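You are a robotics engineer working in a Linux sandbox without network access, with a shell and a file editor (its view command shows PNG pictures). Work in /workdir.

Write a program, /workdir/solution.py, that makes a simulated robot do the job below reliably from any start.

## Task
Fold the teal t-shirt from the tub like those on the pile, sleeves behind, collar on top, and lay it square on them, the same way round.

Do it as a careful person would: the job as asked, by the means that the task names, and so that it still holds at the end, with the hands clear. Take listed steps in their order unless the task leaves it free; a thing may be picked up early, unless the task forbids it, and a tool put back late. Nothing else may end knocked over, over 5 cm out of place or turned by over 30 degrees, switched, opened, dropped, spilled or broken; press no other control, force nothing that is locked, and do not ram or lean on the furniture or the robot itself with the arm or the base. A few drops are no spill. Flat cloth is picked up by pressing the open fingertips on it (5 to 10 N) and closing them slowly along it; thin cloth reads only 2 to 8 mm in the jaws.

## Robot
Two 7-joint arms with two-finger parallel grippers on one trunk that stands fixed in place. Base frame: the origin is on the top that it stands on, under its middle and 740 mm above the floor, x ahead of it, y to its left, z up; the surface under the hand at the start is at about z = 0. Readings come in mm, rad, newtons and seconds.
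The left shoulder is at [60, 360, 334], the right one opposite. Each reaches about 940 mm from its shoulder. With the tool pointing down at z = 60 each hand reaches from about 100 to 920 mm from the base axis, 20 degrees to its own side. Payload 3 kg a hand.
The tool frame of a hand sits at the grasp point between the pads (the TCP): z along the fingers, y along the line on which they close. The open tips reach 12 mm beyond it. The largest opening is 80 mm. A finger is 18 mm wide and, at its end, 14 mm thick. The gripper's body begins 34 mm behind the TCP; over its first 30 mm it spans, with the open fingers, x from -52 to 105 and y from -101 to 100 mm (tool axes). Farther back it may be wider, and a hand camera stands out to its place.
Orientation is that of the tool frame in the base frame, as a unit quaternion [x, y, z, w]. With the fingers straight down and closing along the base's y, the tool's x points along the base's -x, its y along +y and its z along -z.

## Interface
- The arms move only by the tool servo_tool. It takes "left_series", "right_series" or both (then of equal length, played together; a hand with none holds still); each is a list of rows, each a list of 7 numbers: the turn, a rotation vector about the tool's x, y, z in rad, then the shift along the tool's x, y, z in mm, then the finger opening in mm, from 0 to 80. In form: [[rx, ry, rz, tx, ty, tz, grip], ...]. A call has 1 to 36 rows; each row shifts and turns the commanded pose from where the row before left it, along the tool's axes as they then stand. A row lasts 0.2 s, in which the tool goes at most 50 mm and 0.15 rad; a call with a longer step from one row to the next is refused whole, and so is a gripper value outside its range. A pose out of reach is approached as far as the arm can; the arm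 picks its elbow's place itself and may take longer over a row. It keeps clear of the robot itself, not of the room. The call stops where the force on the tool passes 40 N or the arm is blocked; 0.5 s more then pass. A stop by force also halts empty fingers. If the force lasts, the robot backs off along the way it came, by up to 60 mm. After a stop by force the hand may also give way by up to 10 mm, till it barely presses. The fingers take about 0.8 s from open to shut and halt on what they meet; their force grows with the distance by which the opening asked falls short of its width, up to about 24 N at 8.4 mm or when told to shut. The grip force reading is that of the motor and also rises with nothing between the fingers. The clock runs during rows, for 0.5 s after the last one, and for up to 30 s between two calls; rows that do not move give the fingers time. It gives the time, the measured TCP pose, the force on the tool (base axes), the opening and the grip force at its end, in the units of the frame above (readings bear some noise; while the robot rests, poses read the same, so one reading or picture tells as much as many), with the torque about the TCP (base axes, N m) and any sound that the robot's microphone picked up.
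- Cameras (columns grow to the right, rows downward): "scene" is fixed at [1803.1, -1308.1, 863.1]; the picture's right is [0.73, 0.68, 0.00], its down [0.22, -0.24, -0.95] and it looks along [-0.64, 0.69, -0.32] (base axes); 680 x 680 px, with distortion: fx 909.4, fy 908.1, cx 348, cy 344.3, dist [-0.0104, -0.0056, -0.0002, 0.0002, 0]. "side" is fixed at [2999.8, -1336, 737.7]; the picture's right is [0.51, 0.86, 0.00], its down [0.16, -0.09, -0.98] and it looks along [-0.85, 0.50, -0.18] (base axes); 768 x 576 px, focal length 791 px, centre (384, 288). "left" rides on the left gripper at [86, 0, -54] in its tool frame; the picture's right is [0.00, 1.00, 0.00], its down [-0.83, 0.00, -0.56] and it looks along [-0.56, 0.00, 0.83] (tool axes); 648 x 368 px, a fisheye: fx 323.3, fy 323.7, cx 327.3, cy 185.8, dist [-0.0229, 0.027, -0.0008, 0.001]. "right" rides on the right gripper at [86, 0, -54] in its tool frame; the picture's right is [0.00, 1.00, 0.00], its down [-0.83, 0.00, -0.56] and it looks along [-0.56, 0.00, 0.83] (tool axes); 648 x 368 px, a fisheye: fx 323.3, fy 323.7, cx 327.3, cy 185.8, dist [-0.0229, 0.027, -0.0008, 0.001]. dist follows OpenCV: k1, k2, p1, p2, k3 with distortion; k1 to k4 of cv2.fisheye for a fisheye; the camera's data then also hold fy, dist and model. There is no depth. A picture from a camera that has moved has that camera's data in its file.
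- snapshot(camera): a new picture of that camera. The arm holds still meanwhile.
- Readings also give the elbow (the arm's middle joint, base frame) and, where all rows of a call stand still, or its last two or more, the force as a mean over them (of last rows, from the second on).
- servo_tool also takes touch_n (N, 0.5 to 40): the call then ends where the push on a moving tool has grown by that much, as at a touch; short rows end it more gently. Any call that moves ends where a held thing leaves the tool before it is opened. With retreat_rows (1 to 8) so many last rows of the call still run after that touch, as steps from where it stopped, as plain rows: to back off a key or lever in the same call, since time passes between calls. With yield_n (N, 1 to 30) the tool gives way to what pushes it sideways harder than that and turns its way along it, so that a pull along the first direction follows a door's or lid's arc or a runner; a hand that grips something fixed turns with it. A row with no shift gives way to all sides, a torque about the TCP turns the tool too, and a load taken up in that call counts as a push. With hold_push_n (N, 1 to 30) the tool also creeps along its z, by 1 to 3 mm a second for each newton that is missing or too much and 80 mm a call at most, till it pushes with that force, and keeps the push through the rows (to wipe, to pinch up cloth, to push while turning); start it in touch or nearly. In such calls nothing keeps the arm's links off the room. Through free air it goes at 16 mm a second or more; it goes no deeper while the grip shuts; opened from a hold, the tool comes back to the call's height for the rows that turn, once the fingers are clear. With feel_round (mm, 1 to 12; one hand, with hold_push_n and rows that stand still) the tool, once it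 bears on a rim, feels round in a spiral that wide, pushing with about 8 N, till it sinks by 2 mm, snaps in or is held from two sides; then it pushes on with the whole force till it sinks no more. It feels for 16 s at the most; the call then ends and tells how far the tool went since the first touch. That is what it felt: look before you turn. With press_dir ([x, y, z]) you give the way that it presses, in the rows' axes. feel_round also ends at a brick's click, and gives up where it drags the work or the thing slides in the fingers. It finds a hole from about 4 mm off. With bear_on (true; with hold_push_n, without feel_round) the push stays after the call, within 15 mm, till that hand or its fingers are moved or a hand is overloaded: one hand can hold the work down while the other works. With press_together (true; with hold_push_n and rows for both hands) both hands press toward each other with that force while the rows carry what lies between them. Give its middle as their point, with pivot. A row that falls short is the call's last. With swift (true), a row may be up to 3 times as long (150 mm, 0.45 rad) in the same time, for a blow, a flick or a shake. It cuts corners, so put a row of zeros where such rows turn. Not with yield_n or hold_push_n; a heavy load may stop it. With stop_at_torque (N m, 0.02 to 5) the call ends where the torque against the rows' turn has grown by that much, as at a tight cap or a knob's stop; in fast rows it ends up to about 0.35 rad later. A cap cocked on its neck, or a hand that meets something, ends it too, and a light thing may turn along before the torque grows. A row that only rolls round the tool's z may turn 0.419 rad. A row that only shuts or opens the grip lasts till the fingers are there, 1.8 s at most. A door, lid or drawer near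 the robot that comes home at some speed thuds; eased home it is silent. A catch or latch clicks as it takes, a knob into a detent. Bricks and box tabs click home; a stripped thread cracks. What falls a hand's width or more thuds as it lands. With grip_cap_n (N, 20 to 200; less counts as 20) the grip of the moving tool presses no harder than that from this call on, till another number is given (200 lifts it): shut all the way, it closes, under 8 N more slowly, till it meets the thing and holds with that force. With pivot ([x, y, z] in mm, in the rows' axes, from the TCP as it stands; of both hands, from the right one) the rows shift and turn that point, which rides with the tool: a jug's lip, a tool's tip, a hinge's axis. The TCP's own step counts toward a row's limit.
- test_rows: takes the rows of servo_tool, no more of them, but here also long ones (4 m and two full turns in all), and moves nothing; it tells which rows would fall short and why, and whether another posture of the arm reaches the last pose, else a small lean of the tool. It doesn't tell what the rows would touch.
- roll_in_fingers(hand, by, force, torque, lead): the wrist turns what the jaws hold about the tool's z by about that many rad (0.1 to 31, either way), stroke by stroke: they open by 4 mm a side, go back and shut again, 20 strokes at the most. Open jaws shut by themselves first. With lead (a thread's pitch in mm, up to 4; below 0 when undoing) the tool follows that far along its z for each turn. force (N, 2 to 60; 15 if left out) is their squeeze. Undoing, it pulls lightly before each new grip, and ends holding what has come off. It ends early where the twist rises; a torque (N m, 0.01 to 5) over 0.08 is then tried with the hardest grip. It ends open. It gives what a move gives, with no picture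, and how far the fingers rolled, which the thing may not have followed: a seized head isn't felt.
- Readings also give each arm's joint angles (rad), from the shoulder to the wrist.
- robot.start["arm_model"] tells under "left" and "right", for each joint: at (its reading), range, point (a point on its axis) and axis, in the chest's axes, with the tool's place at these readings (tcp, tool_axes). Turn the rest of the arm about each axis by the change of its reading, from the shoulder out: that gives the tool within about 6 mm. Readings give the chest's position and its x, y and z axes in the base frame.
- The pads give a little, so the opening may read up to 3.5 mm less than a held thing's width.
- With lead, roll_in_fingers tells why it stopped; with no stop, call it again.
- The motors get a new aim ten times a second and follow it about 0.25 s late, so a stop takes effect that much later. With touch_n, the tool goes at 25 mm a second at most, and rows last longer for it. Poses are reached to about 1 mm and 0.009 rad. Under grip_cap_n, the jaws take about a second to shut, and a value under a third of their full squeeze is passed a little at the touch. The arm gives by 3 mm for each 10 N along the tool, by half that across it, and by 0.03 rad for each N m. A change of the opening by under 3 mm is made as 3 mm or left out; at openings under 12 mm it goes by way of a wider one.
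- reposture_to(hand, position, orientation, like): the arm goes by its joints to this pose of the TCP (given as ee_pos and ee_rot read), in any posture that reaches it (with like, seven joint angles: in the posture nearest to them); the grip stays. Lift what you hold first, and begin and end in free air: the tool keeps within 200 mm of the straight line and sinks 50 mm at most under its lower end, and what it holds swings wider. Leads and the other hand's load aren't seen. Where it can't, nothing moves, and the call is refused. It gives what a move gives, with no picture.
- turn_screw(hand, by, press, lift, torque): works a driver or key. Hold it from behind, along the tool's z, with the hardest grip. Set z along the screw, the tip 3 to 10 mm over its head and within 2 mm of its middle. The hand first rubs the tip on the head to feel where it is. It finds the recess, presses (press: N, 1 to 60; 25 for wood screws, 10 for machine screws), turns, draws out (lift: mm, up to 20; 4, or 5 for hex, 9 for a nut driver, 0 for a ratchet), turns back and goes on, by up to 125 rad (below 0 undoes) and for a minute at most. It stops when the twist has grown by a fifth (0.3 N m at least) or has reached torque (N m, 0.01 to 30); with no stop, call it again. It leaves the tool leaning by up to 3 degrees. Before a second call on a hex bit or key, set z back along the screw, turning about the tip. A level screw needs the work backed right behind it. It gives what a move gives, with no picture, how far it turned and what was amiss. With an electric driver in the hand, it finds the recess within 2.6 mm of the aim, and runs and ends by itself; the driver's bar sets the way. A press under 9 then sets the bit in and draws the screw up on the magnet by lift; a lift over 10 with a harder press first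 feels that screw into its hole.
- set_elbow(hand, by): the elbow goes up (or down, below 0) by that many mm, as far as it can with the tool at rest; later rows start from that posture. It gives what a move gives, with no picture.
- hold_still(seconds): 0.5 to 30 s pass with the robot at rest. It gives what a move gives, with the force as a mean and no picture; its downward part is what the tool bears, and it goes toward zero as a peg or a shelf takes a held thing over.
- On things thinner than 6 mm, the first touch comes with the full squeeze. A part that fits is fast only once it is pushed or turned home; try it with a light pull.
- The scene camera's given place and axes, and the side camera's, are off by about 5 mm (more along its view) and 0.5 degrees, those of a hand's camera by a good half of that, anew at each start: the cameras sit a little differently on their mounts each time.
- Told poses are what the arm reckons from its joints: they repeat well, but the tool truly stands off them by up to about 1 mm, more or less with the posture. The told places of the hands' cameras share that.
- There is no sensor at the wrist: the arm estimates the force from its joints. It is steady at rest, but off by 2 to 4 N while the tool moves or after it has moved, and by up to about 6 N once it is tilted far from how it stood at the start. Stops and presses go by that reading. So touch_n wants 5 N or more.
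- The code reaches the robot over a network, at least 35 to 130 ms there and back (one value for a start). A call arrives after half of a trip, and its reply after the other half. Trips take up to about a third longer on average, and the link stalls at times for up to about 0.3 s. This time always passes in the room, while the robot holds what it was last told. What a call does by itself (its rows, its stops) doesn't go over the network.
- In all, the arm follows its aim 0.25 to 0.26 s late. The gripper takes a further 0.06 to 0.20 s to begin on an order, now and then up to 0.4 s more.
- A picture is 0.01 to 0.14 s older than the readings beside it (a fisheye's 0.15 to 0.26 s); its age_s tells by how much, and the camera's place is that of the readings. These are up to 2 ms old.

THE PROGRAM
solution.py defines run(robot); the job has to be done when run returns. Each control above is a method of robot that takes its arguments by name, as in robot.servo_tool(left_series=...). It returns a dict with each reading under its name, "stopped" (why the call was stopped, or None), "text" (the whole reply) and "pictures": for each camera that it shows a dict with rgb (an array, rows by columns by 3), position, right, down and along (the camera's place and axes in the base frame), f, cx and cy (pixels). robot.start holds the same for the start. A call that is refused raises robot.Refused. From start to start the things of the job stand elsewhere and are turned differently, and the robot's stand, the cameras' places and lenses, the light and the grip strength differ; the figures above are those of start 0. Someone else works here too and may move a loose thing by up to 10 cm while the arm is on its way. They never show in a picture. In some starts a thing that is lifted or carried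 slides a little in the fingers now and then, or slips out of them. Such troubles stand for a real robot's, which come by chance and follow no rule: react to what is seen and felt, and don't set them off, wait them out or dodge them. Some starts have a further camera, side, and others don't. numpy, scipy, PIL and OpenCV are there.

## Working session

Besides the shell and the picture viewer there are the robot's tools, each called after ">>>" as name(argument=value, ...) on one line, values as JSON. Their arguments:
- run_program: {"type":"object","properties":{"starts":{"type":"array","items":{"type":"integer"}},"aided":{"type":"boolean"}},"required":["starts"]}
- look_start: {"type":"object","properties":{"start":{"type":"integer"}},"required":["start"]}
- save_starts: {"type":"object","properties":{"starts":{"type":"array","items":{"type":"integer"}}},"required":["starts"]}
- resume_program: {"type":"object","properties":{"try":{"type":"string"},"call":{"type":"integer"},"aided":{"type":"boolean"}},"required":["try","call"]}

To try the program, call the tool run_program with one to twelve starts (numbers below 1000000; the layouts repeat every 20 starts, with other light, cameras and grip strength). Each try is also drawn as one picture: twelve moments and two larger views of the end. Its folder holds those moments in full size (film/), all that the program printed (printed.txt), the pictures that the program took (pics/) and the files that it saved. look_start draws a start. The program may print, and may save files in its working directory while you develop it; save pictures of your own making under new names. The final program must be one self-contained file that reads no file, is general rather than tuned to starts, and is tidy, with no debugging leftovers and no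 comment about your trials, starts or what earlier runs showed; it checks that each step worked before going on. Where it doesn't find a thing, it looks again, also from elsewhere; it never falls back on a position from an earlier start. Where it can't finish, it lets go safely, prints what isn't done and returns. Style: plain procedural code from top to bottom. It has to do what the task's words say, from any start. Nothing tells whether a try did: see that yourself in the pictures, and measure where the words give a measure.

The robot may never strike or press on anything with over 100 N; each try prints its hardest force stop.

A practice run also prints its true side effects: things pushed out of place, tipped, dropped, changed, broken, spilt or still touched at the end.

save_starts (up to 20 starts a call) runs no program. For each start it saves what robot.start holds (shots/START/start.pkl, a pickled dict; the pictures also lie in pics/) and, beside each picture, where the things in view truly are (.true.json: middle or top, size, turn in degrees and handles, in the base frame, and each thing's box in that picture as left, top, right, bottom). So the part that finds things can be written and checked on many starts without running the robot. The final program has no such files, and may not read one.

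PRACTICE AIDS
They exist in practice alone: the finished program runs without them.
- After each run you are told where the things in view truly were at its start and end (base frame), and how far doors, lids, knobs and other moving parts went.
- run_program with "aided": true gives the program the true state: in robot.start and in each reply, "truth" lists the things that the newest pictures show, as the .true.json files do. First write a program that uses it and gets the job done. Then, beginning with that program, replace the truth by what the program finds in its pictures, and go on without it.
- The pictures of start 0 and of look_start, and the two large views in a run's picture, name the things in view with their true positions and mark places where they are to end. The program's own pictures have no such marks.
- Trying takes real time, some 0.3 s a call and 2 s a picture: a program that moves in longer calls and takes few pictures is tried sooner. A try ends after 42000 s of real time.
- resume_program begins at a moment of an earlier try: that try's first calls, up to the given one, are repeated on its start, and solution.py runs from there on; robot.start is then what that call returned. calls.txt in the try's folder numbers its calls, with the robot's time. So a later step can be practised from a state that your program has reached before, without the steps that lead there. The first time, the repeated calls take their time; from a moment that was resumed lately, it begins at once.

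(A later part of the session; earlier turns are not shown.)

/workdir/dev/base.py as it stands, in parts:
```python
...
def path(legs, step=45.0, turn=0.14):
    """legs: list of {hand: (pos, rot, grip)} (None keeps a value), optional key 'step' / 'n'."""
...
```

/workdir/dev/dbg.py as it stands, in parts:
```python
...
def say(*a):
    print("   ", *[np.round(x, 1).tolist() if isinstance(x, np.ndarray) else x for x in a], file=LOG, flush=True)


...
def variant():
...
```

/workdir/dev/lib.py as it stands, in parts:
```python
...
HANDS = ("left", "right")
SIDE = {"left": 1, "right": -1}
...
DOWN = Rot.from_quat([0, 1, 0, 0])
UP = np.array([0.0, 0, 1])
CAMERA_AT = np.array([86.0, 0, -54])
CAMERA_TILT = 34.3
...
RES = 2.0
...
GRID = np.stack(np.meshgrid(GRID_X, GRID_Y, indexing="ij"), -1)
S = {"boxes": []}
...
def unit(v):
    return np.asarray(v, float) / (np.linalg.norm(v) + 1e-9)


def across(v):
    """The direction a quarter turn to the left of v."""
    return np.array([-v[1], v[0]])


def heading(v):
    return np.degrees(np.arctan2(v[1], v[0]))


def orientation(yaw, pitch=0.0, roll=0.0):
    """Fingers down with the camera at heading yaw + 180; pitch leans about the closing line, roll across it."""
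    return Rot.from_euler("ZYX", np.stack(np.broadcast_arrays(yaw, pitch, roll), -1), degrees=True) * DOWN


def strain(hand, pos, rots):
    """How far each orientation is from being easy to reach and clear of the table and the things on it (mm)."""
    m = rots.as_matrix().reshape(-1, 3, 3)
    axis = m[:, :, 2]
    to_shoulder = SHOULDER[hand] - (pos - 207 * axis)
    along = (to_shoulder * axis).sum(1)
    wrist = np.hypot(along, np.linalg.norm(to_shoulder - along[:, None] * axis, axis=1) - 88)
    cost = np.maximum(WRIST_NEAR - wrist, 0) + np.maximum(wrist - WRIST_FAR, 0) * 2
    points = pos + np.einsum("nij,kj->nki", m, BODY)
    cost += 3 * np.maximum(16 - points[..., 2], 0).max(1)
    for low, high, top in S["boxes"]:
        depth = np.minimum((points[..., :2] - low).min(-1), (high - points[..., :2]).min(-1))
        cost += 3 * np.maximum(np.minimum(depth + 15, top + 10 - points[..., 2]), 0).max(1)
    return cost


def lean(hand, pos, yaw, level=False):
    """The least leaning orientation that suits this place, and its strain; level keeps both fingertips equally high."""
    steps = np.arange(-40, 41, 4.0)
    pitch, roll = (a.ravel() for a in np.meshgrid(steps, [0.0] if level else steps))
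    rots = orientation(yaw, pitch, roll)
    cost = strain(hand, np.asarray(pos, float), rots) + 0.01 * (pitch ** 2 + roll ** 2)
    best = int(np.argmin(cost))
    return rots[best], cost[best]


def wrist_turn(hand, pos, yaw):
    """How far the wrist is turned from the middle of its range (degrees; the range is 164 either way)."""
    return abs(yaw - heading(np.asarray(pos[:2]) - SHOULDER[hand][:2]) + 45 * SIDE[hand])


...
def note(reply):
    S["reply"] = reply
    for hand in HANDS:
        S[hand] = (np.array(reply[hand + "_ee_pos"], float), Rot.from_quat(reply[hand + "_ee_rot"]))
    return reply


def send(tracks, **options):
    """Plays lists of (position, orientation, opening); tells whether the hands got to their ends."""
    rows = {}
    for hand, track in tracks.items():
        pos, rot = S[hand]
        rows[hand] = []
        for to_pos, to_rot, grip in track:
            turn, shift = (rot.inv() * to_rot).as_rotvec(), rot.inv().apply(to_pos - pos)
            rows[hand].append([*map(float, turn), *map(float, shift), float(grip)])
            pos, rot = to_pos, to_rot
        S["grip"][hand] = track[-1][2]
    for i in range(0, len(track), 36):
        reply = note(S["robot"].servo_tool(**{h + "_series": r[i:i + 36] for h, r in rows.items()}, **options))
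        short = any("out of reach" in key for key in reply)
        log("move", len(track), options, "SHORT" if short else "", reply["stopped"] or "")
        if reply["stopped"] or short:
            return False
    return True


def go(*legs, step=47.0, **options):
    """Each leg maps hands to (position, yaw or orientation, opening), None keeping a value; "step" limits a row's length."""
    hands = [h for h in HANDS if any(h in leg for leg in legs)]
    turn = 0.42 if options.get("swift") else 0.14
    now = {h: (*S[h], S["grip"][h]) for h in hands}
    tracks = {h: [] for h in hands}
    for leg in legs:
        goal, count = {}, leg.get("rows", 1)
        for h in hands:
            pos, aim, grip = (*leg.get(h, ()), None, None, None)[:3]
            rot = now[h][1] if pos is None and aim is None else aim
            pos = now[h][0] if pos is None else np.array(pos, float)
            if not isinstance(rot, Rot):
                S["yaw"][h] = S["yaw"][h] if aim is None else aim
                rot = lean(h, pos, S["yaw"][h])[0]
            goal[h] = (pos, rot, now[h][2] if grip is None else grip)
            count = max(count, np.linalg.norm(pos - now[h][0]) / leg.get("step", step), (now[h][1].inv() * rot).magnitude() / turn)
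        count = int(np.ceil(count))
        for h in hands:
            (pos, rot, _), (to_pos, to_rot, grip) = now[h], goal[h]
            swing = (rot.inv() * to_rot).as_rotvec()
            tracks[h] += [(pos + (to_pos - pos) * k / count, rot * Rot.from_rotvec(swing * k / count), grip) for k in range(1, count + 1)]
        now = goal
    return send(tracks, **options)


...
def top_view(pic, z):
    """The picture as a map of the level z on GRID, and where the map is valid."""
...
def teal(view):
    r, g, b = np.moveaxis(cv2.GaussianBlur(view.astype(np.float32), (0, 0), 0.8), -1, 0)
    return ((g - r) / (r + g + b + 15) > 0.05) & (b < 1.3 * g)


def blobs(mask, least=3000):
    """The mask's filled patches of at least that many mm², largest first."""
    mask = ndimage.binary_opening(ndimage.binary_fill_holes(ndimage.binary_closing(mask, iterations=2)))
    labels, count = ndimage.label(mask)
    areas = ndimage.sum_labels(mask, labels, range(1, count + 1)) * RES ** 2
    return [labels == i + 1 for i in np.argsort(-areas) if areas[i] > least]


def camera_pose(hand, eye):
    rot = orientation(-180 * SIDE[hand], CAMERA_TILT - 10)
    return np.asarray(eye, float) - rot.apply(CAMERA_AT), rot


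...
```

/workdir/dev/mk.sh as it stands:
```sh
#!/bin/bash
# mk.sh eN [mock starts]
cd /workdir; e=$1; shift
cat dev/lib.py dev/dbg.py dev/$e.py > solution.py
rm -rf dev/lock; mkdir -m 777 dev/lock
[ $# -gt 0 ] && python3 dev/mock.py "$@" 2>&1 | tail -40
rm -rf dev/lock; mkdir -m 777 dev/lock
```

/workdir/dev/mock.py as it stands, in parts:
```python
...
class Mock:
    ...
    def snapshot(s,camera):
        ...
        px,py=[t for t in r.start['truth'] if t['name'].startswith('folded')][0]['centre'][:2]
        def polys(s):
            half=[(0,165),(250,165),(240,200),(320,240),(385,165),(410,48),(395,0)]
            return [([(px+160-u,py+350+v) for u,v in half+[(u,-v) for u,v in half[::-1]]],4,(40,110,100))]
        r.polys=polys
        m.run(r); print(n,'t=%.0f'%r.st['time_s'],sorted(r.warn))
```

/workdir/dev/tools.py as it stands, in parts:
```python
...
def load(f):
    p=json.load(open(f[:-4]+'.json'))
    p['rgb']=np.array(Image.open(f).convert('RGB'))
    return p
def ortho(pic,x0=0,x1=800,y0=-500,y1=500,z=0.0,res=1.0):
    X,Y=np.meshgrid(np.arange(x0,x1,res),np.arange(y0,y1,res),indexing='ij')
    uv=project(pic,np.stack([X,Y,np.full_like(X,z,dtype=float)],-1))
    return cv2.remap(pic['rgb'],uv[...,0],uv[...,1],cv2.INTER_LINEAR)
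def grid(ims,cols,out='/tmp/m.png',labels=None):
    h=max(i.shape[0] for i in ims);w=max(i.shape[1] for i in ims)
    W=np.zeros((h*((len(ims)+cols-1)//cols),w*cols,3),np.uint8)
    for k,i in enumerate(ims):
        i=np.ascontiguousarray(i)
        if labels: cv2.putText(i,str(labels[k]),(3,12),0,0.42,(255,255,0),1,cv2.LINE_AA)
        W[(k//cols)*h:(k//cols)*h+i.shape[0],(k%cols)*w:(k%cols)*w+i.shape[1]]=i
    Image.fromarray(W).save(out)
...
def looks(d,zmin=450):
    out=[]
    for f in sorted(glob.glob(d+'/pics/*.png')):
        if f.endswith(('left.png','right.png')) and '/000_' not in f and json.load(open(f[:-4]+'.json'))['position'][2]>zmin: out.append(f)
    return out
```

```bash
cd /workdir
python3 - <<'E'
import re
s=open('/workdir/dev/lib.py').read()
a=s.index('def orientation('); b=s.index('def strain(')
s=s[:a]+'''def upright(yaw):
    """Fingers down, closing along heading yaw + 90, with the camera at heading yaw + 180."""
    return Rot.from_euler("z", yaw, degrees=True) * DOWN


def pitched(yaw, pitch):
    """Upright, with the fingertips swung toward the camera's side."""
    return upright(yaw) * Rot.from_euler("y", pitch, degrees=True)


'''+s[b:]
a=s.index('def lean('); b=s.index('def wrist_turn(')
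s=s[:a]+'''def lean(places, level=False):
    """The least leaning orientations that suit {hand: (position, yaw)}, and their strain.

    Hands that are close together lean alike; level keeps both fingertips equally high."""
    if len(places) == 2 and np.linalg.norm(np.subtract(places["left"][0], places["right"][0])) > 380:
        each = [lean({hand: place}, level) for hand, place in places.items()]
        return each[0][0] | each[1][0], each[0][1] + each[1][1]
    steps = np.arange(-40, 41, 4.0)
    pitch, roll = (a.ravel() for a in np.meshgrid(steps, [0.0] if level else steps))
    first_yaw = next(iter(places.values()))[1]
    tilts = Rot.from_rotvec(upright(first_yaw).apply(np.c_[roll, pitch, 0 * roll]), degrees=True)
    rots = {hand: tilts * upright(yaw) for hand, (_, yaw) in places.items()}
    cost = 0.01 * (pitch ** 2 + roll ** 2) + sum(strain(hand, np.asarray(pos, float), rots[hand]) for hand, (pos, _) in places.items())
    best = int(np.argmin(cost))
    return {hand: rots[hand][best] for hand in places}, cost[best]


'''+s[b:]
a=s.index('        goal, count = {}'); b=s.index('        count = int(np.ceil(count))')
s=s[:a]+'''        goal, loose, count = {}, {}, leg.get("rows", 1)
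        for h in hands:
            pos, aim, grip = (*leg.get(h, ()), None, None, None)[:3]
            goal[h] = [now[h][0] if pos is None else np.array(pos, float), aim if isinstance(aim, Rot) else now[h][1], now[h][2] if grip is None else grip]
            if not isinstance(aim, Rot) and (pos is not None or aim is not None):
                loose[h] = (goal[h][0], yaw_of(h, now[h][1]) if aim is None else aim)
        for h, rot in (lean(loose)[0] if loose else {}).items():
            goal[h][1] = rot
        for h in hands:
            count = max(count, np.linalg.norm(goal[h][0] - now[h][0]) / leg.get("step", step), (now[h][1].inv() * goal[h][1]).magnitude() / turn)
'''+s[b:]
s=s.replace('def wrist_turn(','''def yaw_of(hand, rot):
    """The yaw of an orientation without its lean, within the half turn either side of the hand's usual one."""
    q = (rot * DOWN.inv()).as_quat()
    usual = -70 * SIDE[hand]
    return (np.degrees(2 * np.arctan2(q[2], q[3])) - usual + 180) % 360 - 180 + usual


def wrist_turn(''')
s=s.replace('rot = orientation(-180 * SIDE[hand], CAMERA_TILT - 10)','rot = pitched(180, CAMERA_TILT - 10)')
s=s.replace('''reply["stopped"] or "")''','''(reply["stopped"] or "")[11:70])''')
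open('/workdir/dev/lib.py','w').write(s)
E
cat > dev/e7.py <<'E'


LENGTH, HALF = 430, 91
HALF_OUTLINE = [(0, 162), (262, 164), (250, 205), (330, 238), (385, 150), (412, 70), (430, 46), (419, 25), (417, 0)]
OUTLINE = np.array(HALF_OUTLINE + [(u, -v) for u, v in HALF_OUTLINE[-2::-1]], float)
V = {}


def rise():
    return {h: ([*S[h][0][:2], max(S[h][0][2], 130)],) for h in HANDS}


def look(at=None, height=700, hand=None, whole=False):
    x, y = S["centre"] if at is None else at
    hand = hand or ("left" if y > -40 else "right")
    other = HANDS[hand == "left"]
    mid = {} if abs(yaw_of(hand, S[hand][1])) > 45 else {hand: (S[hand][0] * [1, 1, 0] + [0, 0, max(S[hand][0][2], 250)], -90 * SIDE[hand])}
    go(rise(), mid, {hand: (*camera_pose(hand, [x + 40, y, height]), 80), other: ([380, 480 * SIDE[other], 420], -90 * SIDE[other], 80)})
    view, valid = top_view(snapshot(hand), 4.0)
    low, high, _ = S["boxes"][0]
    free = (whole | ~((GRID > low - 8) & (GRID < high + 12)).all(-1)) & (GRID[..., 0] < S["edge"] + 15)
    return blobs(teal(view) & valid & free)[0]


def pinch(spots, thick=4, opening=44):
    rots = lean({h: ([*xy, 15], yaw) for h, (xy, yaw) in spots.items()}, level=True)[0]
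    say("pinch", *[x for h, (xy, yaw) in spots.items() for x in (h, np.array(xy), round(yaw), "lean", round(np.degrees(np.arccos(min(1, -rots[h].apply(UP)[2])))))])
    go({h: ([*xy, 110], yaw, opening) for h, (xy, yaw) in spots.items()}, {h: ([*xy, 40 + thick], rots[h]) for h, (xy, yaw) in spots.items()},
       {h: ([*xy, 14 + thick], rots[h]) for h, (xy, yaw) in spots.items()} | {"rows": 2})
    send({h: [(*S[h], g) for g in [opening] * (3 + thick // 3) + [0]] for h in spots}, hold_push_n=7, grip_cap_n=V["cap"])
    for _ in range(2):
        weak = [h for h in spots if S["reply"][h + "_finger_force"] < 14]
        if weak:
            send({h: [(*S[h], g) for g in (14, 0)] for h in weak}, grip_cap_n=V["cap"])


def pair(x, y, z, half, step=47):
    return {h: ([x, y + SIDE[h] * half, z], -90 * SIDE[h]) for h in HANDS} | {"step": step}


def stretch(x, y, z, half, most):
    go({h: (S[h][0] + [0, 0, 60],) for h in HANDS}, pair(x, y, z, half))
    go(pair(x, y, z, most, step=5), touch_n=5)
    return (S["left"][0][1] - S["right"][0][1]) / 2 - 4


PROFILES = {
    "A": ([150, 70, 43, 183, 310, 268, 181, 132, 66, 0], [440, 470, 479, 438, 402, 416, 334, 197, 124, 50]),
    "B": ([150, 209, 241, 96, 30, 111, 247, 300, 244, 169, 108, 54, 0], [440, 454, 439, 435, 404, 464, 414, 410, 403, 280, 148, 99, 50]),
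}


def lay(xe, y, half, L, way, kind, zend=45):
    if kind == "static":
        ok = go(pair(xe - way * (L + 20), y, L + 30, half), pair(xe - way * 60, y, zend + 20, half, 40), pair(xe, y, zend, half, 30))
    else:
        s, z = PROFILES[kind]
        z = [zend + (v - 50) * (L + 30 - zend) / 390 for v in z]
        ok = go(pair(xe - way * s[0], y, z[0], half)) and go(*[pair(xe - way * a, y, b, half, 149) for a, b in zip(s[1:], z[1:])], swift=True)
    if not ok:
        go(pair(xe, y, zend, half))
    go({h: (None, None, 44) for h in HANDS})


def local(points, frame):
    origin, a = frame
    return np.c_[(points - origin) @ a, (points - origin) @ -across(a)]


def world(u, v, frame):
    origin, a = frame
    return origin + u * a - v * across(a)


def fit_shirt(mask):
    small = mask[::2, ::2].astype(np.float32) * 2 - 1
    small = cv2.copyMakeBorder(small, 85, 85, 85, 85, cv2.BORDER_CONSTANT, value=-1)
    best = (-1e9,)
    for angle in np.radians(np.arange(150, 211, 2)):
        a = np.array([np.cos(angle), np.sin(angle)])
        shape = np.array([world(u - 215, v, (np.zeros(2), a)) for u, v in OUTLINE]) / (2 * RES) + 85
        stamp = cv2.fillPoly(np.zeros((171, 171), np.float32), [np.round(shape[:, ::-1] * 8).astype(np.int32)], 1, shift=3)
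        _, score, _, (j, i) = cv2.minMaxLoc(cv2.matchTemplate(small, stamp, cv2.TM_CCORR))
        best = max(best, (score / stamp.sum(), tuple(GRID[2 * i, 2 * j] - 215 * a), tuple(a)))
    frame = (np.array(best[1]), np.array(best[2]))
    q = local(GRID[mask], frame)
    vs = np.arange(-120, 121, 4)
    top = np.array([q[abs(q[:, 1] - v) < 2.5, 0].max(initial=0) for v in vs])
    shifts = np.arange(-30, 31, 2)
    us, ws = np.array(HALF_OUTLINE[:2:-1]).T
    misfit = [np.polyfit(vs, top - np.interp(abs(vs - d), ws, us), 1, full=True)[1][0] for d in shifts]
    shift = shifts[np.argmin(misfit)]
    neck = world(top[abs(vs - shift) < 60].max(), shift, frame)
    band = q[(q[:, 0] > 25) & (q[:, 0] < 80)]
    hem = world(np.percentile(q[abs(q[:, 1]) < 100, 0], 0.5) - 2, band[:, 1].mean(), frame)
    say("fit", round(best[0], 3), "neck", neck, "hem", hem, "len", round(np.linalg.norm(neck - hem)), "misfit", round(np.sqrt(min(misfit) / len(vs)), 1))
    return (hem, unit(neck - hem)), np.linalg.norm(neck - hem)


def outer(q, u, side):
    return (q[abs(q[:, 0] - u) < 8, 1] * side).max(initial=0)


def fold_side(hand, frame, u, v, extra, thick=4):
    side = SIDE[hand]
    yaw = heading(-frame[1]) - 90 * side
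    if V["close"] == "v":
        yaw += 90 * side
    pinch({hand: (world(u, v * side, frame), yaw)}, thick)
    reach = v - HALF
    axis = np.array([*frame[1], 0])
    start = S[hand][1]
    legs = []
    for t in np.linspace(0, 1, 7)[1:]:
        spot = world(u, side * (HALF - extra / 2 + (reach + extra / 2) * np.cos(np.pi * t)), frame)
        z = 15 + 17 * t + 0.75 * reach * np.sin(np.pi * t)
        tilt = Rot.from_rotvec(-axis * side * np.radians(V["tilt"]) * t) * upright(yaw)
        legs.append({hand: ([*spot, z], tilt if V["tilt"] else None)})
    go(*legs, step=35)
    go({hand: (None, None, 40)})
    go({hand: (S[hand][0] + [0, 0, 95],)})


def aside(hand):
    return {hand: ([430, S["centre"][1] + 330 * SIDE[hand], 300], -90 * SIDE[hand])}


def main(robot):
    S.update(robot=robot, grip=dict(left=80, right=80))
    note(robot.start)
    v = variant()
    V.update(cap=[20, 60][v % 2], fling="AB"[v % 3 > 0], order=["sh", "hs", "m"][v % 3], close="uuv"[(v // 3) % 3], tilt=[35, 0, 0, 35][v // 3],
             half=["c2", "h2", "c2", "h1", "c1", "c2"][(v // 2) % 6], carry=["fold", "open", "fold", "fold"][v % 4], cc="uuv"[(v + v // 3) % 3])
    print("VARIANT", v, *V.values())
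    T = robot.start["truth"]
    pile = np.array([t for t in T if t["name"].startswith("folded")][0]["centre"][:2])
    tub = np.array([t for t in T if "tub" in t["name"]][0]["centre"][:2])
    S["boxes"] = [(pile - [115, 95], pile + [115, 95], 42), (tub - [150, 115], tub + [150, 115], 70)]
    S["edge"] = pile[0] + 200
    xc, yc = S["centre"] = np.array([pile[0] - 45, pile[1] + 355])
    S["stage"] = "flat"
    look()
    a, b = (np.array(c[:2]) for c in S["truth"]["own_corners"][2:])
    d = unit(b - a)
    go({"left": ([480, max(yc + 330, 300), 330], -90)})
    pinch({"right": (a + 3 * d, heading(d) + 70)})
    go({"right": (S["right"][0] + [0, 0, 40],)}, {"right": ([*(a + [-50, -140]), 80], 90), "left": ([b[0] - 30, b[1] + 60, 250], -90)})
    snapshot("left")
    b = np.array(S["truth"]["own_corners"][3][:2])
    pinch({"left": (b - 8 * d, -90)})
    half = stretch(xc + 20, yc + 10, 390, 180, 260)
    go(*[pair(xc + 20 + dx, yc + 10, 390, half, 140) for dx in (80, 80, -50, -80, -80, 50, 80, 80, -50, -80, -80)], swift=True)
    lay(S["edge"] - 390, yc + 10, half, 300, -1, "static", zend=65)
    P = GRID[look()]
    tail = P[P[:, 0] > P[:, 0].max() - 130]
    hem = {h: tail[np.argmax(tail @ [1, 0.7 * SIDE[h]])] for h in HANDS}
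    e = unit(hem["left"] - hem["right"])
    pinch({h: (hem[h] - 14 * SIDE[h] * e + 10 * across(e), heading(e) - 90 - 90 * SIDE[h]) for h in HANDS})
    half = stretch(xc + 40, yc, 470, 125, 175)
    lay(S["edge"] - 50, yc, half, 410, 1, V["fling"])
    mask = look()
    frame, length = fit_shirt(mask)
    q = local(GRID[mask], frame)
    for step in V["order"]:
        for hand in HANDS:
            u = {"s": length - 110, "h": 22, "m": length - 165}[step]
            w = outer(q, u, SIDE[hand]) - {"s": 30, "h": 15, "m": 35}[step]
            if w > HALF + 5:
                go(aside(HANDS[hand == "left"]))
                fold_side(hand, frame, u, w, 8)
        S["stage"] = "strip"
        q = local(GRID[look()], frame)
    for _ in range(2):
        todo = {h: q[np.argmax(q[:, 1] * SIDE[h])] for h in HANDS}
        say("outer", *todo.values())
        todo = {h: p for h, p in todo.items() if abs(p[1]) > HALF + 17}
        if not todo:
            break
        for hand, (u, w) in todo.items():
            go(aside(HANDS[hand == "left"]))
            fold_side(hand, frame, np.clip(u, 22, length - 55), abs(w) - 12, 16, 8)
        q = local(GRID[look()], frame)
    mid = (np.percentile(q[:, 1], 3) + np.percentile(q[:, 1], 97)) / 2
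    low, high = q[abs(q[:, 1] - mid) < 70, 0].min(), q[abs(q[:, 1] - mid) < 70, 0].max()
    u0, u1 = (high - 24, low + 2) if V["half"][0] == "c" else (low + 14, high - 36)
    yaw = heading(-frame[1])
    lanes = {h: mid + 62 * SIDE[h] for h in HANDS} if V["half"][1] == "2" else {"right": mid}
    if len(lanes) == 1:
        go(aside("left"))
    else:
        go({h: ([*world(u0, mid + 130 * SIDE[h], frame), 300], -90 * SIDE[h]) for h in HANDS})
    pinch({h: (world(u0, w, frame), yaw - 90 * SIDE[h]) for h, w in lanes.items()}, 10)
    go(*[{h: ([*world((u0 + u1) / 2 + (u0 - u1) / 2 * np.cos(np.pi * t), w, frame), 18 + 24 * t + 0.36 * abs(u1 - u0) * np.sin(np.pi * t)],) for h, w in lanes.items()}
         for t in np.linspace(0, 1, 11)[1:]], step=35)
    go({h: (None, None, 40) for h in lanes})
    go({h: (S[h][0] + [0, 0, 100],) for h in lanes}, {h: (S[h][0] + [0, 60 * SIDE[h], 160],) for h in lanes})
    S["stage"] = "pack"
    q = local(GRID[look()], frame)
    mid = (np.percentile(q[:, 1], 3) + np.percentile(q[:, 1], 97)) / 2
    core = q[abs(q[:, 1] - mid) < 15, 0]
    size = np.ptp(q[:, 0])
    say("package", np.ptp(q, axis=0))
    collar_up = V["half"][0] == "c"
    take_near = (V["carry"] == "fold") == collar_up
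    u = core.max() - 16 if take_near else core.min() + 16
    way = 1 if V["carry"] == "fold" else -1
    yaw0, yaw1 = (yaw + 180, 0) if V["cc"] == "v" else (yaw + 90 + 180 * 0, -90)
    yaw0, yaw1 = (yaw, 180) if V["cc"] == "v" else (yaw + 90, -90)
    go(aside("left"))
    if V["cc"] == "v":
        go({"right": ([*world(u, mid, frame), 300], 90)})
    pinch({"right": (world(u, mid, frame), yaw0)}, 20, 64)
    out = frame[1] * (-1 if take_near else 1)
    p0 = S["right"][0][:2]
    hang = size - 5
    go(*[{"right": ([*(p0 + out * hang * 0.8 * (1 - np.cos(t))), 25 + hang * np.sin(t)],)} for t in np.radians([20, 40, 60, 80])], {"right": ([*(p0 + out * hang * 0.7), hang + 100],)}, step=35)
    snapshot("scene")
    end = pile + [way * (size / 2 - 14), 0]
    touch = end - [way * (hang + 15), 0]
    turn = np.linspace(yaw0, yaw1, 4)
    above = [*(touch - [way * 15, 0]), 42 + hang + 45]
    here = S["right"][0]
    go(*[{"right": (here + (above - here) * k / 3, turn[k])} for k in (1, 2, 3)], step=30, turn=0.12)
    snapshot("scene")
    go(*[{"right": ([*(touch + [way * (hang + 15) * np.cos(t), 0]), 42 + 30 * (1 - np.sin(t)) + (hang + 5) * np.sin(t)], yaw1)} for t in np.radians([80, 65, 50, 35, 20, 8, 0])], step=30)
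    go({"right": (None, None, 64)})
    go({"right": (S["right"][0] + [0, 0, 100],)})
    look(pile, 460, "right", True)
    for yaw in (90, 0):
        r = pitched(yaw, -20)
        go({"right": (np.array([*pile, 50]) - 330 * r.apply([-0.56, 0, 0.83]) - r.apply(CAMERA_AT), r)})
        snapshot("right")
E
sed -i 's/def go(\*legs, step=47.0, \*\*options):/def go(*legs, step=47.0, turn=0.14, **options):/; s/    turn = 0.42 if options.get("swift") else 0.14/    turn *= 3 if options.get("swift") else 1/' dev/lib.py
python3 - <<'E'
s=open('/workdir/dev/mock.py').read()
a=s.index('        def polys(s):'); b=s.index('        r.polys=polys')
s=s[:a]+'''        def polys(s):
            st=m.S.get('stage','flat')
            half={'flat':[(0,162),(262,164),(250,205),(330,238),(385,150),(412,70),(430,46),(419,25),(417,0)],'strip':[(0,115),(405,92),(430,46),(417,0)],'pack':[(0,92),(215,92),(215,0)]}[st]
            return [([(px+170-u,py+350+v) for u,v in half+[(u,-v) for u,v in half[::-1]]],4,(40,110,100))]
'''+s[b:]
open('/workdir/dev/mock.py','w').write(s)
E
dev/mk.sh e7 0 1 7 9 10 13 15 18 0 1 7 9; grep -E "fit|pinch|pack" /tmp/log.txt
```

```text
VARIANT 0 20 A sh u 35 c2 fold u
0 t=231 ['t=181 hands 20', 't=183 hands 20', 't=185 hands 20', 't=186 hands 20', 't=187 hands 20', 't=191 hands 20', 't=192 hands 20', 't=222 right q7', 't=228 right wrist 160', 't=228 right wrist 180', 't=228 right wrist 190', 't=228 right wrist 210']
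VARIANT 1 60 B hs u 35 c2 open u
1 t=204 ['t=153 hands 20', 't=156 hands 20', 't=158 hands 20', 't=159 hands 20', 't=164 hands 20', 't=165 hands 20', 't=195 right q7', 't=201 right wrist 160', 't=201 right wrist 180', 't=201 right wrist 190', 't=201 right wrist 210']
VARIANT 2 20 B m u 35 h2 fold v
7 t=204 ['t=152 hands 20', 't=154 hands 20', 't=156 hands 20', 't=157 hands 20', 't=158 hands 20', 't=162 hands 20', 't=163 hands 20', 't=201 right wrist 160', 't=201 right wrist 180', 't=201 right wrist 190', 't=201 right wrist 210']
VARIANT 3 60 A sh u 0 h2 fold u
9 t=228 ['t=177 hands 20', 't=179 hands 20', 't=181 hands 20', 't=182 hands 20', 't=183 hands 20', 't=188 hands 20', 't=219 right q7', 't=225 right wrist 160', 't=225 right wrist 180', 't=225 right wrist 190', 't=225 right wrist 210']
VARIANT 4 20 B hs u 0 c2 fold v
10 t=202 ['t=151 hands 20', 't=153 hands 20', 't=155 hands 20', 't=156 hands 20', 't=157 hands 20', 't=161 hands 20', 't=162 hands 20', 't=199 right wrist 160', 't=199 right wrist 180', 't=199 right wrist 190', 't=199 right wrist 210']
VARIANT 5 60 B m u 0 c2 open u
13 t=200 ['t=150 hands 20', 't=152 hands 20', 't=154 hands 20', 't=155 hands 20', 't=156 hands 20', 't=160 hands 20', 't=161 hands 20', 't=191 right q7', 't=197 right wrist 160', 't=197 right wrist 180', 't=197 right wrist 190', 't=197 right wrist 210']
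VARIANT 6 20 A sh v 0 h1 fold v
15 t=245 ['t=126 left q7', 't=158 left q7', 't=242 right wrist 160', 't=242 right wrist 180', 't=242 right wrist 190', 't=242 right wrist 210', 't=62 left q7', 't=95 left q7']
VARIANT 7 60 B hs v 0 h1 fold u
18 t=214 ['t=128 left q7', 't=204 right q7', 't=211 right wrist 160', 't=211 right wrist 180', 't=211 right wrist 190', 't=211 right wrist 210', 't=62 left q7', 't=96 left q7']
VARIANT 8 20 B m v 0 c1 fold u
0 t=213 ['t=128 left q7', 't=204 right q7', 't=210 right wrist 160', 't=210 right wrist 180', 't=210 right wrist 190', 't=210 right wrist 210', 't=63 left q7', 't=96 left q7']
VARIANT 9 60 A sh u 35 c1 open u
1 t=233 ['t=224 right q7', 't=230 right wrist 160', 't=230 right wrist 180', 't=230 right wrist 190', 't=230 right wrist 210']
VARIANT 10 20 B hs u 35 c2 fold u
7 t=203 ['t=153 hands 20', 't=155 hands 20', 't=157 hands 20', 't=158 hands 20', 't=159 hands 20', 't=164 hands 20', 't=194 right q7', 't=200 right wrist 160', 't=200 right wrist 180', 't=200 right wrist 190', 't=200 right wrist 210']
VARIANT 11 60 B m u 35 c2 fold v
9 t=203 ['t=152 hands 20', 't=154 hands 20', 't=156 hands 20', 't=157 hands 20', 't=158 hands 20', 't=162 hands 20', 't=163 hands 20', 't=200 right wrist 160', 't=200 right wrist 180', 't=200 right wrist 190', 't=200 right wrist 210']
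    pinch right [429.6, 58.6] 101 lean 0
    pinch left [595.2, 158.9] -90 lean 0
    pinch left [694.0, 170.0] -90 lean 4 right [694.0, -120.0] 90 lean 4
    fit 0.98 neck [274.0, 24.0] hem [704.0, 26.5] len 430 misfit 0.9
    pinch left [438.0, 205.0] -90 lean 20
    pinch right [440.0, -155.0] 90 lean 4
    pinch left [681.4, 128.0] -90 lean 0
    pinch right [682.6, -78.1] 90 lean 0
    pinch left [681.4, 128.0] -90 lean 0
    pinch right [682.6, -78.1] 90 lean 0
    pinch left [297.4, 85.3] -90 lean 0 right [298.1, -38.7] 90 lean 0
    package [218.0, 187.2]
    pinch right [503.9, 24.5] 0 lean 0
```

```bash
cd /workdir && python3 - <<'E'
s=open('/workdir/dev/lib.py').read()
a=s.index('        for h in hands:\n            count = max('); b=s.index('        now = goal')
s=s[:a]+'''        for h in hands:
            rots = between(h, now[h][1], goal[h][1], 12)
            count = max(count, np.linalg.norm(goal[h][0] - now[h][0]) / leg.get("step", step), 12 * (rots[:-1].inv() * rots[1:]).magnitude().max() / turn)
        count = int(np.ceil(count))
        for h in hands:
            rots = between(h, now[h][1], goal[h][1], count)
            tracks[h] += [(pos, rots[k], goal[h][2]) for k, pos in enumerate(np.linspace(now[h][0], goal[h][0], count + 1)) if k]
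'''+s[b:]
s=s.replace('def wrist_turn(','''def between(hand, first, last, count):
    """count + 1 orientations from first to last, turning the way round that the wrist allows."""
    yaws = [yaw_of(hand, rot) for rot in (first, last)]
    tilts = [(rot * upright(yaw).inv()).as_rotvec() for rot, yaw in zip((first, last), yaws)]
    return Rot.from_rotvec(np.linspace(*tilts, count + 1)) * upright(np.linspace(*yaws, count + 1)[:, None])


def wrist_turn(''')
open('/workdir/dev/lib.py','w').write(s)
s=open('/workdir/dev/e7.py').read()
s=s.replace('for yaw in (90, 0):','for yaw in (90, 180):')
a=s.index('    mid = {} if abs(yaw_of'); b=s.index('    view, valid')
s=s[:a]+'''    go(rise(), {hand: (*camera_pose(hand, [x + 40, y, height]), 80), other: ([380, 480 * SIDE[other], 420], -90 * SIDE[other], 80)})
'''+s[b:]
open('/workdir/dev/e7.py','w').write(s)
E
dev/mk.sh e7 0 1 7 9 10 13 15 18 0 1 7 9 | sed "s/'t=[0-9]* hands 20', *//g"
```

```text
VARIANT 0 20 A sh u 35 c2 fold u
0 t=234 ['t=191 hands 20']
VARIANT 1 60 B hs u 35 c2 open u
1 t=207 ['t=163 hands 20']
VARIANT 2 20 B m u 35 h2 fold v
7 t=202 ['t=162 hands 20']
VARIANT 3 60 A sh u 0 h2 fold u
9 t=230 ['t=187 hands 20']
VARIANT 4 20 B hs u 0 c2 fold v
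10 t=200 ['t=160 hands 20']
VARIANT 5 60 B m u 0 c2 open u
13 t=203 ['t=160 hands 20']
VARIANT 6 20 A sh v 0 h1 fold v
15 t=243 []
VARIANT 7 60 B hs v 0 h1 fold u
18 t=216 []
VARIANT 8 20 B m v 0 c1 fold u
0 t=216 []
VARIANT 9 60 A sh u 35 c1 open u
1 t=236 []
VARIANT 10 20 B hs u 35 c2 fold u
7 t=206 ['t=163 hands 20']
VARIANT 11 60 B m u 35 c2 fold v
9 t=202 ['t=162 hands 20']
```

>>> run_program(starts=[21,27,29,30,33,35,38,40,41,47,49,50], aided=true)

```text
start 21: the program ran to its end; ended at 265 s after 93 calls; force stops 0; side effects: none; picture: runs/009_start21/film.png
truly, at the start (base frame, mm): teal t-shirt middle [571.0, 138.0, 31.0], its own corners (two of the hem, then the upper outer ends) [[573.0, 172.0, 8.0], [557.0, 150.0, 1.0], [470.0, 115.0, 1.0], [674.0, 126.0, 2.0]], the middle of its top edge [571.0, 90.0, 2.0], 21% lying open; white washing tub middle [539.0, 431.0, 35.0], turned 92.0 degrees; folded teal t-shirt middle [534.0, -325.0, 31.0], turned 91.0 degrees; folded teal t-shirt middle [535.0, -328.0, 10.0], turned 89.0 degrees
truly, at the end (base frame, mm): teal t-shirt middle [522.0, -324.0, 62.0], its own corners (two of the hem, then the upper outer ends) [[456.0, -361.0, 50.0], [468.0, -291.0, 43.0], [393.0, -287.0, 1.0], [614.0, -337.0, 77.0]], the middle of its top edge [418.0, -321.0, 56.0], 21% lying open; folded teal t-shirt middle [534.0, -325.0, 31.0], turned 91.0 degrees; folded teal t-shirt middle [535.0, -328.0, 10.0], turned 89.0 degrees; white washing tub middle [539.0, 431.0, 35.0], turned 92.0 degrees
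VARIANT 11 60 B m u 35 c2 fold v

start 27: the program ran to its end; ended at 224 s after 80 calls; force stops 0; side effects: none; picture: runs/009_start27/film.png
truly, at the start (base frame, mm): teal t-shirt middle [498.0, 132.0, 31.0], its own corners (two of the hem, then the upper outer ends) [[491.0, 166.0, 8.0], [481.0, 141.0, 1.0], [405.0, 86.0, 1.0], [601.0, 146.0, 2.0]], the middle of its top edge [510.0, 86.0, 2.0], 21% lying open; white washing tub middle [547.0, 417.0, 35.0], turned 90.0 degrees; folded teal t-shirt middle [534.0, -325.0, 31.0], turned 91.0 degrees; folded teal t-shirt middle [535.0, -328.0, 10.0], turned 89.0 degrees
truly, at the end (base frame, mm): teal t-shirt middle [575.0, -332.0, 57.0], its own corners (two of the hem, then the upper outer ends) [[570.0, -388.0, 48.0], [525.0, -313.0, 43.0], [401.0, -305.0, 39.0], [573.0, -364.0, 57.0]], the middle of its top edge [479.0, -318.0, 43.0], 27% lying open; folded teal t-shirt middle [534.0, -325.0, 31.0], turned 91.0 degrees; folded teal t-shirt middle [535.0, -328.0, 10.0], turned 89.0 degrees; white washing tub middle [547.0, 417.0, 35.0], turned 90.0 degrees
VARIANT 7 60 B hs v 0 h1 fold u

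start 29: the program ran to its end; ended at 227 s after 85 calls; force stops 0; side effects: none; picture: runs/009_start29/film.png
truly, at the start (base frame, mm): teal t-shirt middle [506.0, 125.0, 31.0], its own corners (two of the hem, then the upper outer ends) [[491.0, 156.0, 8.0], [487.0, 129.0, 1.0], [427.0, 57.0, 1.0], [602.0, 163.0, 2.0]], the middle of its top edge [528.0, 83.0, 2.0], 22% lying open; folded teal t-shirt middle [534.0, -325.0, 31.0], turned 91.0 degrees; folded teal t-shirt middle [535.0, -328.0, 10.0], turned 89.0 degrees; white washing tub middle [554.0, 403.0, 35.0], turned 89.0 degrees
truly, at the end (base frame, mm): teal t-shirt middle [481.0, -285.0, 46.0], its own corners (two of the hem, then the upper outer ends) [[397.0, -378.0, 13.0], [521.0, -154.0, 2.0], [434.0, -172.0, 1.0], [663.0, -294.0, 7.0]], the middle of its top edge [433.0, -268.0, 73.0], 34% lying open; folded teal t-shirt middle [534.0, -325.0, 31.0], turned 91.0 degrees; folded teal t-shirt middle [535.0, -328.0, 10.0], turned 89.0 degrees; white washing tub middle [554.0, 403.0, 35.0], turned 89.0 degrees
VARIANT 10 20 B hs u 35 c2 fold u

start 30: the program ran to its end; ended at 245 s after 85 calls; force stops 0; side effects: none; picture: runs/009_start30/film.png
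truly, at the start (base frame, mm): teal t-shirt middle [512.0, 125.0, 30.0], its own corners (two of the hem, then the upper outer ends) [[507.0, 159.0, 8.0], [496.0, 135.0, 1.0], [417.0, 83.0, 1.0], [616.0, 134.0, 2.0]], the middle of its top edge [522.0, 79.0, 2.0], 22% lying open; white washing tub middle [540.0, 410.0, 35.0], turned 90.0 degrees; folded teal t-shirt middle [534.0, -325.0, 31.0], turned 91.0 degrees; folded teal t-shirt middle [535.0, -328.0, 10.0], turned 89.0 degrees
truly, at the end (base frame, mm): teal t-shirt middle [550.0, -322.0, 63.0], its own corners (two of the hem, then the upper outer ends) [[528.0, -380.0, 43.0], [482.0, -279.0, 45.0], [553.0, -306.0, 59.0], [406.0, -374.0, 43.0]], the middle of its top edge [458.0, -290.0, 49.0], 23% lying open; folded teal t-shirt middle [534.0, -325.0, 31.0], turned 91.0 degrees; folded teal t-shirt middle [535.0, -328.0, 10.0], turned 89.0 degrees; white washing tub middle [540.0, 410.0, 35.0], turned 90.0 degrees
VARIANT 3 60 A sh u 0 h2 fold u

start 33: the program ran to its end; ended at 240 s after 84 calls; force stops 0; side effects: none; picture: runs/009_start33/film.png
truly, at the start (base frame, mm): teal t-shirt middle [493.0, 148.0, 31.0], its own corners (two of the hem, then the upper outer ends) [[489.0, 182.0, 8.0], [477.0, 158.0, 1.0], [397.0, 109.0, 1.0], [597.0, 155.0, 2.0]], the middle of its top edge [502.0, 102.0, 2.0], 21% lying open; white washing tub middle [533.0, 410.0, 35.0], turned 90.0 degrees; folded teal t-shirt middle [534.0, -325.0, 31.0], turned 91.0 degrees; folded teal t-shirt middle [535.0, -328.0, 10.0], turned 89.0 degrees
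truly, at the end (base frame, mm): teal t-shirt middle [504.0, -311.0, 48.0], its own corners (two of the hem, then the upper outer ends) [[313.0, -337.0, 2.0], [363.0, -307.0, 2.0], [649.0, -277.0, 23.0], [599.0, -362.0, 43.0]], the middle of its top edge [608.0, -355.0, 43.0], 38% lying open; folded teal t-shirt middle [534.0, -325.0, 31.0], turned 91.0 degrees; folded teal t-shirt middle [535.0, -328.0, 10.0], turned 89.0 degrees; white washing tub middle [533.0, 410.0, 35.0], turned 90.0 degrees
VARIANT 9 60 A sh u 35 c1 open u

start 35: the program ran to its end; ended at 224 s after 86 calls; force stops 0; side effects: none; picture: runs/009_start35/film.png
truly, at the start (base frame, mm): teal t-shirt middle [554.0, 156.0, 31.0], its own corners (two of the hem, then the upper outer ends) [[549.0, 190.0, 8.0], [538.0, 166.0, 1.0], [459.0, 115.0, 1.0], [658.0, 165.0, 2.0]], the middle of its top edge [564.0, 110.0, 2.0], 22% lying open; folded teal t-shirt middle [534.0, -325.0, 31.0], turned 91.0 degrees; white washing tub middle [540.0, 410.0, 35.0], turned 90.0 degrees; folded teal t-shirt middle [535.0, -328.0, 10.0], turned 89.0 degrees
truly, at the end (base frame, mm): teal t-shirt middle [518.0, -317.0, 48.0], its own corners (two of the hem, then the upper outer ends) [[691.0, -264.0, 14.0], [573.0, -314.0, 43.0], [411.0, -221.0, 1.0], [438.0, -277.0, 67.0]], the middle of its top edge [424.0, -351.0, 2.0], 30% lying open; folded teal t-shirt middle [534.0, -325.0, 31.0], turned 91.0 degrees; folded teal t-shirt middle [535.0, -328.0, 10.0], turned 89.0 degrees; white washing tub middle [540.0, 410.0, 35.0], turned 90.0 degrees
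VARIANT 2 20 B m u 35 h2 fold v

start 38: the program ran to its end; ended at 229 s after 94 calls; force stops 0; side effects: none; picture: runs/009_start38/film.png
truly, at the start (base frame, mm): teal t-shirt middle [483.0, 135.0, 31.0], its own corners (two of the hem, then the upper outer ends) [[481.0, 169.0, 8.0], [468.0, 146.0, 1.0], [385.0, 102.0, 1.0], [587.0, 133.0, 2.0]], the middle of its top edge [488.0, 87.0, 2.0], 21% lying open; white washing tub middle [543.0, 407.0, 35.0], turned 89.0 degrees; folded teal t-shirt middle [534.0, -325.0, 31.0], turned 91.0 degrees; folded teal t-shirt middle [535.0, -328.0, 10.0], turned 89.0 degrees; fill valve body middle [520.0, -160.0, -142.0], turned 90.0 degrees
truly, at the end (base frame, mm): teal t-shirt middle [446.0, -302.0, 38.0], its own corners (two of the hem, then the upper outer ends) [[405.0, -354.0, 4.0], [329.0, -187.0, 2.0], [416.0, -201.0, 1.0], [669.0, -319.0, 9.0]], the middle of its top edge [434.0, -279.0, 67.0], 34% lying open; folded teal t-shirt middle [534.0, -325.0, 31.0], turned 91.0 degrees; folded teal t-shirt middle [535.0, -328.0, 10.0], turned 89.0 degrees; white washing tub middle [543.0, 407.0, 35.0], turned 89.0 degrees
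VARIANT 4 20 B hs u 0 c2 fold v

start 40: the program ran to its end; ended at 225 s after 86 calls; force stops 0; side effects: none; picture: runs/009_start40/film.png
truly, at the start (base frame, mm): teal t-shirt middle [587.0, 171.0, 31.0], its own corners (two of the hem, then the upper outer ends) [[577.0, 204.0, 8.0], [569.0, 178.0, 1.0], [499.0, 116.0, 1.0], [688.0, 195.0, 2.0]], the middle of its top edge [603.0, 127.0, 2.0], 21% lying open; white washing tub middle [533.0, 404.0, 35.0], turned 89.0 degrees; folded teal t-shirt middle [534.0, -325.0, 31.0], turned 91.0 degrees; folded teal t-shirt middle [535.0, -328.0, 10.0], turned 89.0 degrees
truly, at the end (base frame, mm): teal t-shirt middle [490.0, -315.0, 45.0], its own corners (two of the hem, then the upper outer ends) [[618.0, -331.0, 48.0], [634.0, -308.0, 58.0], [425.0, -262.0, 46.0], [356.0, -431.0, 2.0]], the middle of its top edge [352.0, -235.0, 2.0], 40% lying open; folded teal t-shirt middle [534.0, -325.0, 31.0], turned 91.0 degrees; folded teal t-shirt middle [535.0, -328.0, 10.0], turned 89.0 degrees; white washing tub middle [533.0, 404.0, 35.0], turned 89.0 degrees
VARIANT 6 20 A sh v 0 h1 fold v

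start 41: the program ran to its end; ended at 236 s after 89 calls; force stops 0; side effects: none; picture: runs/009_start41/film.png
truly, at the start (base frame, mm): teal t-shirt middle [571.0, 138.0, 31.0], its own corners (two of the hem, then the upper outer ends) [[573.0, 172.0, 8.0], [557.0, 150.0, 1.0], [470.0, 115.0, 1.0], [674.0, 126.0, 2.0]], the middle of its top edge [571.0, 90.0, 2.0], 21% lying open; white washing tub middle [539.0, 431.0, 35.0], turned 92.0 degrees; folded teal t-shirt middle [534.0, -325.0, 31.0], turned 91.0 degrees; folded teal t-shirt middle [535.0, -328.0, 10.0], turned 89.0 degrees; teaspoon cup middle [420.0, 470.0, -142.0], turned 90.0 degrees; cutlery caddy middle [530.0, 470.0, -145.0], turned 90.0 degrees
truly, at the end (base frame, mm): teal t-shirt middle [482.0, 37.0, 9.0], its own corners (two of the hem, then the upper outer ends) [[672.0, 56.0, 13.0], [674.0, -19.0, 12.0], [441.0, -18.0, 15.0], [365.0, 114.0, 10.0]], the middle of its top edge [285.0, 16.0, 2.0], 46% lying open; folded teal t-shirt middle [534.0, -325.0, 31.0], turned 91.0 degrees; folded teal t-shirt middle [535.0, -328.0, 10.0], turned 89.0 degrees; white washing tub middle [539.0, 431.0, 35.0], turned 92.0 degrees
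VARIANT 8 20 B m v 0 c1 fold u

start 47: the program ran to its end; ended at 214 s after 81 calls; force stops 0; side effects: none; picture: runs/009_start47/film.png
truly, at the start (base frame, mm): teal t-shirt middle [498.0, 132.0, 31.0], its own corners (two of the hem, then the upper outer ends) [[491.0, 166.0, 8.0], [481.0, 141.0, 1.0], [405.0, 86.0, 1.0], [601.0, 146.0, 2.0]], the middle of its top edge [510.0, 86.0, 2.0], 21% lying open; white washing tub middle [547.0, 417.0, 35.0], turned 90.0 degrees; folded teal t-shirt middle [534.0, -325.0, 31.0], turned 91.0 degrees; folded teal t-shirt middle [535.0, -328.0, 10.0], turned 89.0 degrees
truly, at the end (base frame, mm): teal t-shirt middle [535.0, -302.0, 59.0], its own corners (two of the hem, then the upper outer ends) [[560.0, -240.0, 43.0], [400.0, -211.0, 10.0], [478.0, -277.0, 93.0], [453.0, -356.0, 45.0]], the middle of its top edge [548.0, -377.0, 70.0], 24% lying open; folded teal t-shirt middle [534.0, -325.0, 31.0], turned 91.0 degrees; folded teal t-shirt middle [535.0, -328.0, 10.0], turned 89.0 degrees; white washing tub middle [547.0, 417.0, 35.0], turned 90.0 degrees
VARIANT 0 20 A sh u 35 c2 fold u

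start 49: the program ran to its end; ended at 258 s after 90 calls; force stops 0; side effects: none; picture: runs/009_start49/film.png
truly, at the start (base frame, mm): teal t-shirt middle [506.0, 125.0, 31.0], its own corners (two of the hem, then the upper outer ends) [[491.0, 156.0, 8.0], [487.0, 129.0, 1.0], [427.0, 57.0, 1.0], [602.0, 163.0, 2.0]], the middle of its top edge [528.0, 83.0, 2.0], 22% lying open; white washing tub middle [554.0, 403.0, 35.0], turned 89.0 degrees; folded teal t-shirt middle [534.0, -325.0, 31.0], turned 91.0 degrees; folded teal t-shirt middle [535.0, -328.0, 10.0], turned 89.0 degrees
truly, at the end (base frame, mm): teal t-shirt middle [529.0, -340.0, 61.0], its own corners (two of the hem, then the upper outer ends) [[409.0, -361.0, 50.0], [496.0, -392.0, 43.0], [476.0, -292.0, 48.0], [697.0, -306.0, 1.0]], the middle of its top edge [497.0, -282.0, 43.0], 28% lying open; folded teal t-shirt middle [534.0, -325.0, 31.0], turned 91.0 degrees; folded teal t-shirt middle [535.0, -328.0, 10.0], turned 89.0 degrees; white washing tub middle [554.0, 403.0, 35.0], turned 89.0 degrees
VARIANT 5 60 B m u 0 c2 open u

start 50: the program ran to its end; ended at 248 s after 94 calls; force stops 0; side effects: none; picture: runs/009_start50/film.png
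truly, at the start (base frame, mm): teal t-shirt middle [512.0, 125.0, 30.0], its own corners (two of the hem, then the upper outer ends) [[507.0, 159.0, 8.0], [496.0, 135.0, 1.0], [417.0, 83.0, 1.0], [616.0, 134.0, 2.0]], the middle of its top edge [522.0, 79.0, 2.0], 22% lying open; white washing tub middle [540.0, 410.0, 35.0], turned 90.0 degrees; folded teal t-shirt middle [534.0, -325.0, 31.0], turned 91.0 degrees; folded teal t-shirt middle [535.0, -328.0, 10.0], turned 89.0 degrees; caddy grid middle [515.0, 283.0, -169.0], turned 90.0 degrees
truly, at the end (base frame, mm): teal t-shirt middle [590.0, -295.0, 45.0], its own corners (two of the hem, then the upper outer ends) [[724.0, -202.0, 12.0], [749.0, -293.0, -4.0], [472.0, -251.0, 48.0], [653.0, -373.0, 12.0]], the middle of its top edge [440.0, -329.0, 43.0], 33% lying open; folded teal t-shirt middle [534.0, -325.0, 31.0], turned 91.0 degrees; folded teal t-shirt middle [535.0, -328.0, 10.0], turned 89.0 degrees; white washing tub middle [540.0, 410.0, 35.0], turned 90.0 degrees
VARIANT 1 60 B hs u 35 c2 open u
```

```bash
cd /workdir; cat > dev/show.py <<'E'
"""show.py RUN res cols first last [starts...]: maps of the looks first..last (python slice), one row per start -> /tmp/m.png"""
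import sys; sys.path.insert(0,'/workdir/dev')
from tools import *
run=sys.argv[1]; res=float(sys.argv[2]); cols=int(sys.argv[3]); a,b=int(sys.argv[4]),int(sys.argv[5]); only=sys.argv[6:]
W=int(os.environ.get('W',270)); X0=int(os.environ.get('X0',310)); X1=int(os.environ.get('X1',215))
ds=glob.glob(f'/workdir/runs/{run}_*')
if only: ds=[d for s in only for d in ds if d.endswith('start'+s)]
def var(d):
    t=open(d+'/printed.txt').readline().strip(); return t[8:] if t.startswith('VARIANT') else '0'
if not only: ds.sort(key=lambda d:(int(var(d).split()[0]),int(d.split('start')[-1])))
ims=[];lab=[]
for d in ds:
    fs=looks(d,int(os.environ.get('Z',600))); p0=load(fs[0]) if fs else None
    fs=fs[a:b or None]
    for k in range((b-a) if a>=0 else -a+b):
        if k<len(fs):
            x,y,_=p0['position']
            ims.append(ortho(load(fs[k]),x-X0,x+X1,y-W,y+W,z=4,res=res)); lab.append('s'+d.split('start')[-1]+' '+os.path.basename(fs[k])[:3]+' '+(var(d) if k==0 else ''))
        else: ims.append(np.zeros((10,10,3),np.uint8)); lab.append('')
grid(ims,cols,'/tmp/m.png',lab)
E
python3 dev/show.py 009 1.9 6 2 8 47 50 35 30 38 49; cp /tmp/m.png /tmp/a.png;  python3 dev/show.py 009 1.9 6 2 8 40 27 41 33 29 21
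```

```text
(no output)
```

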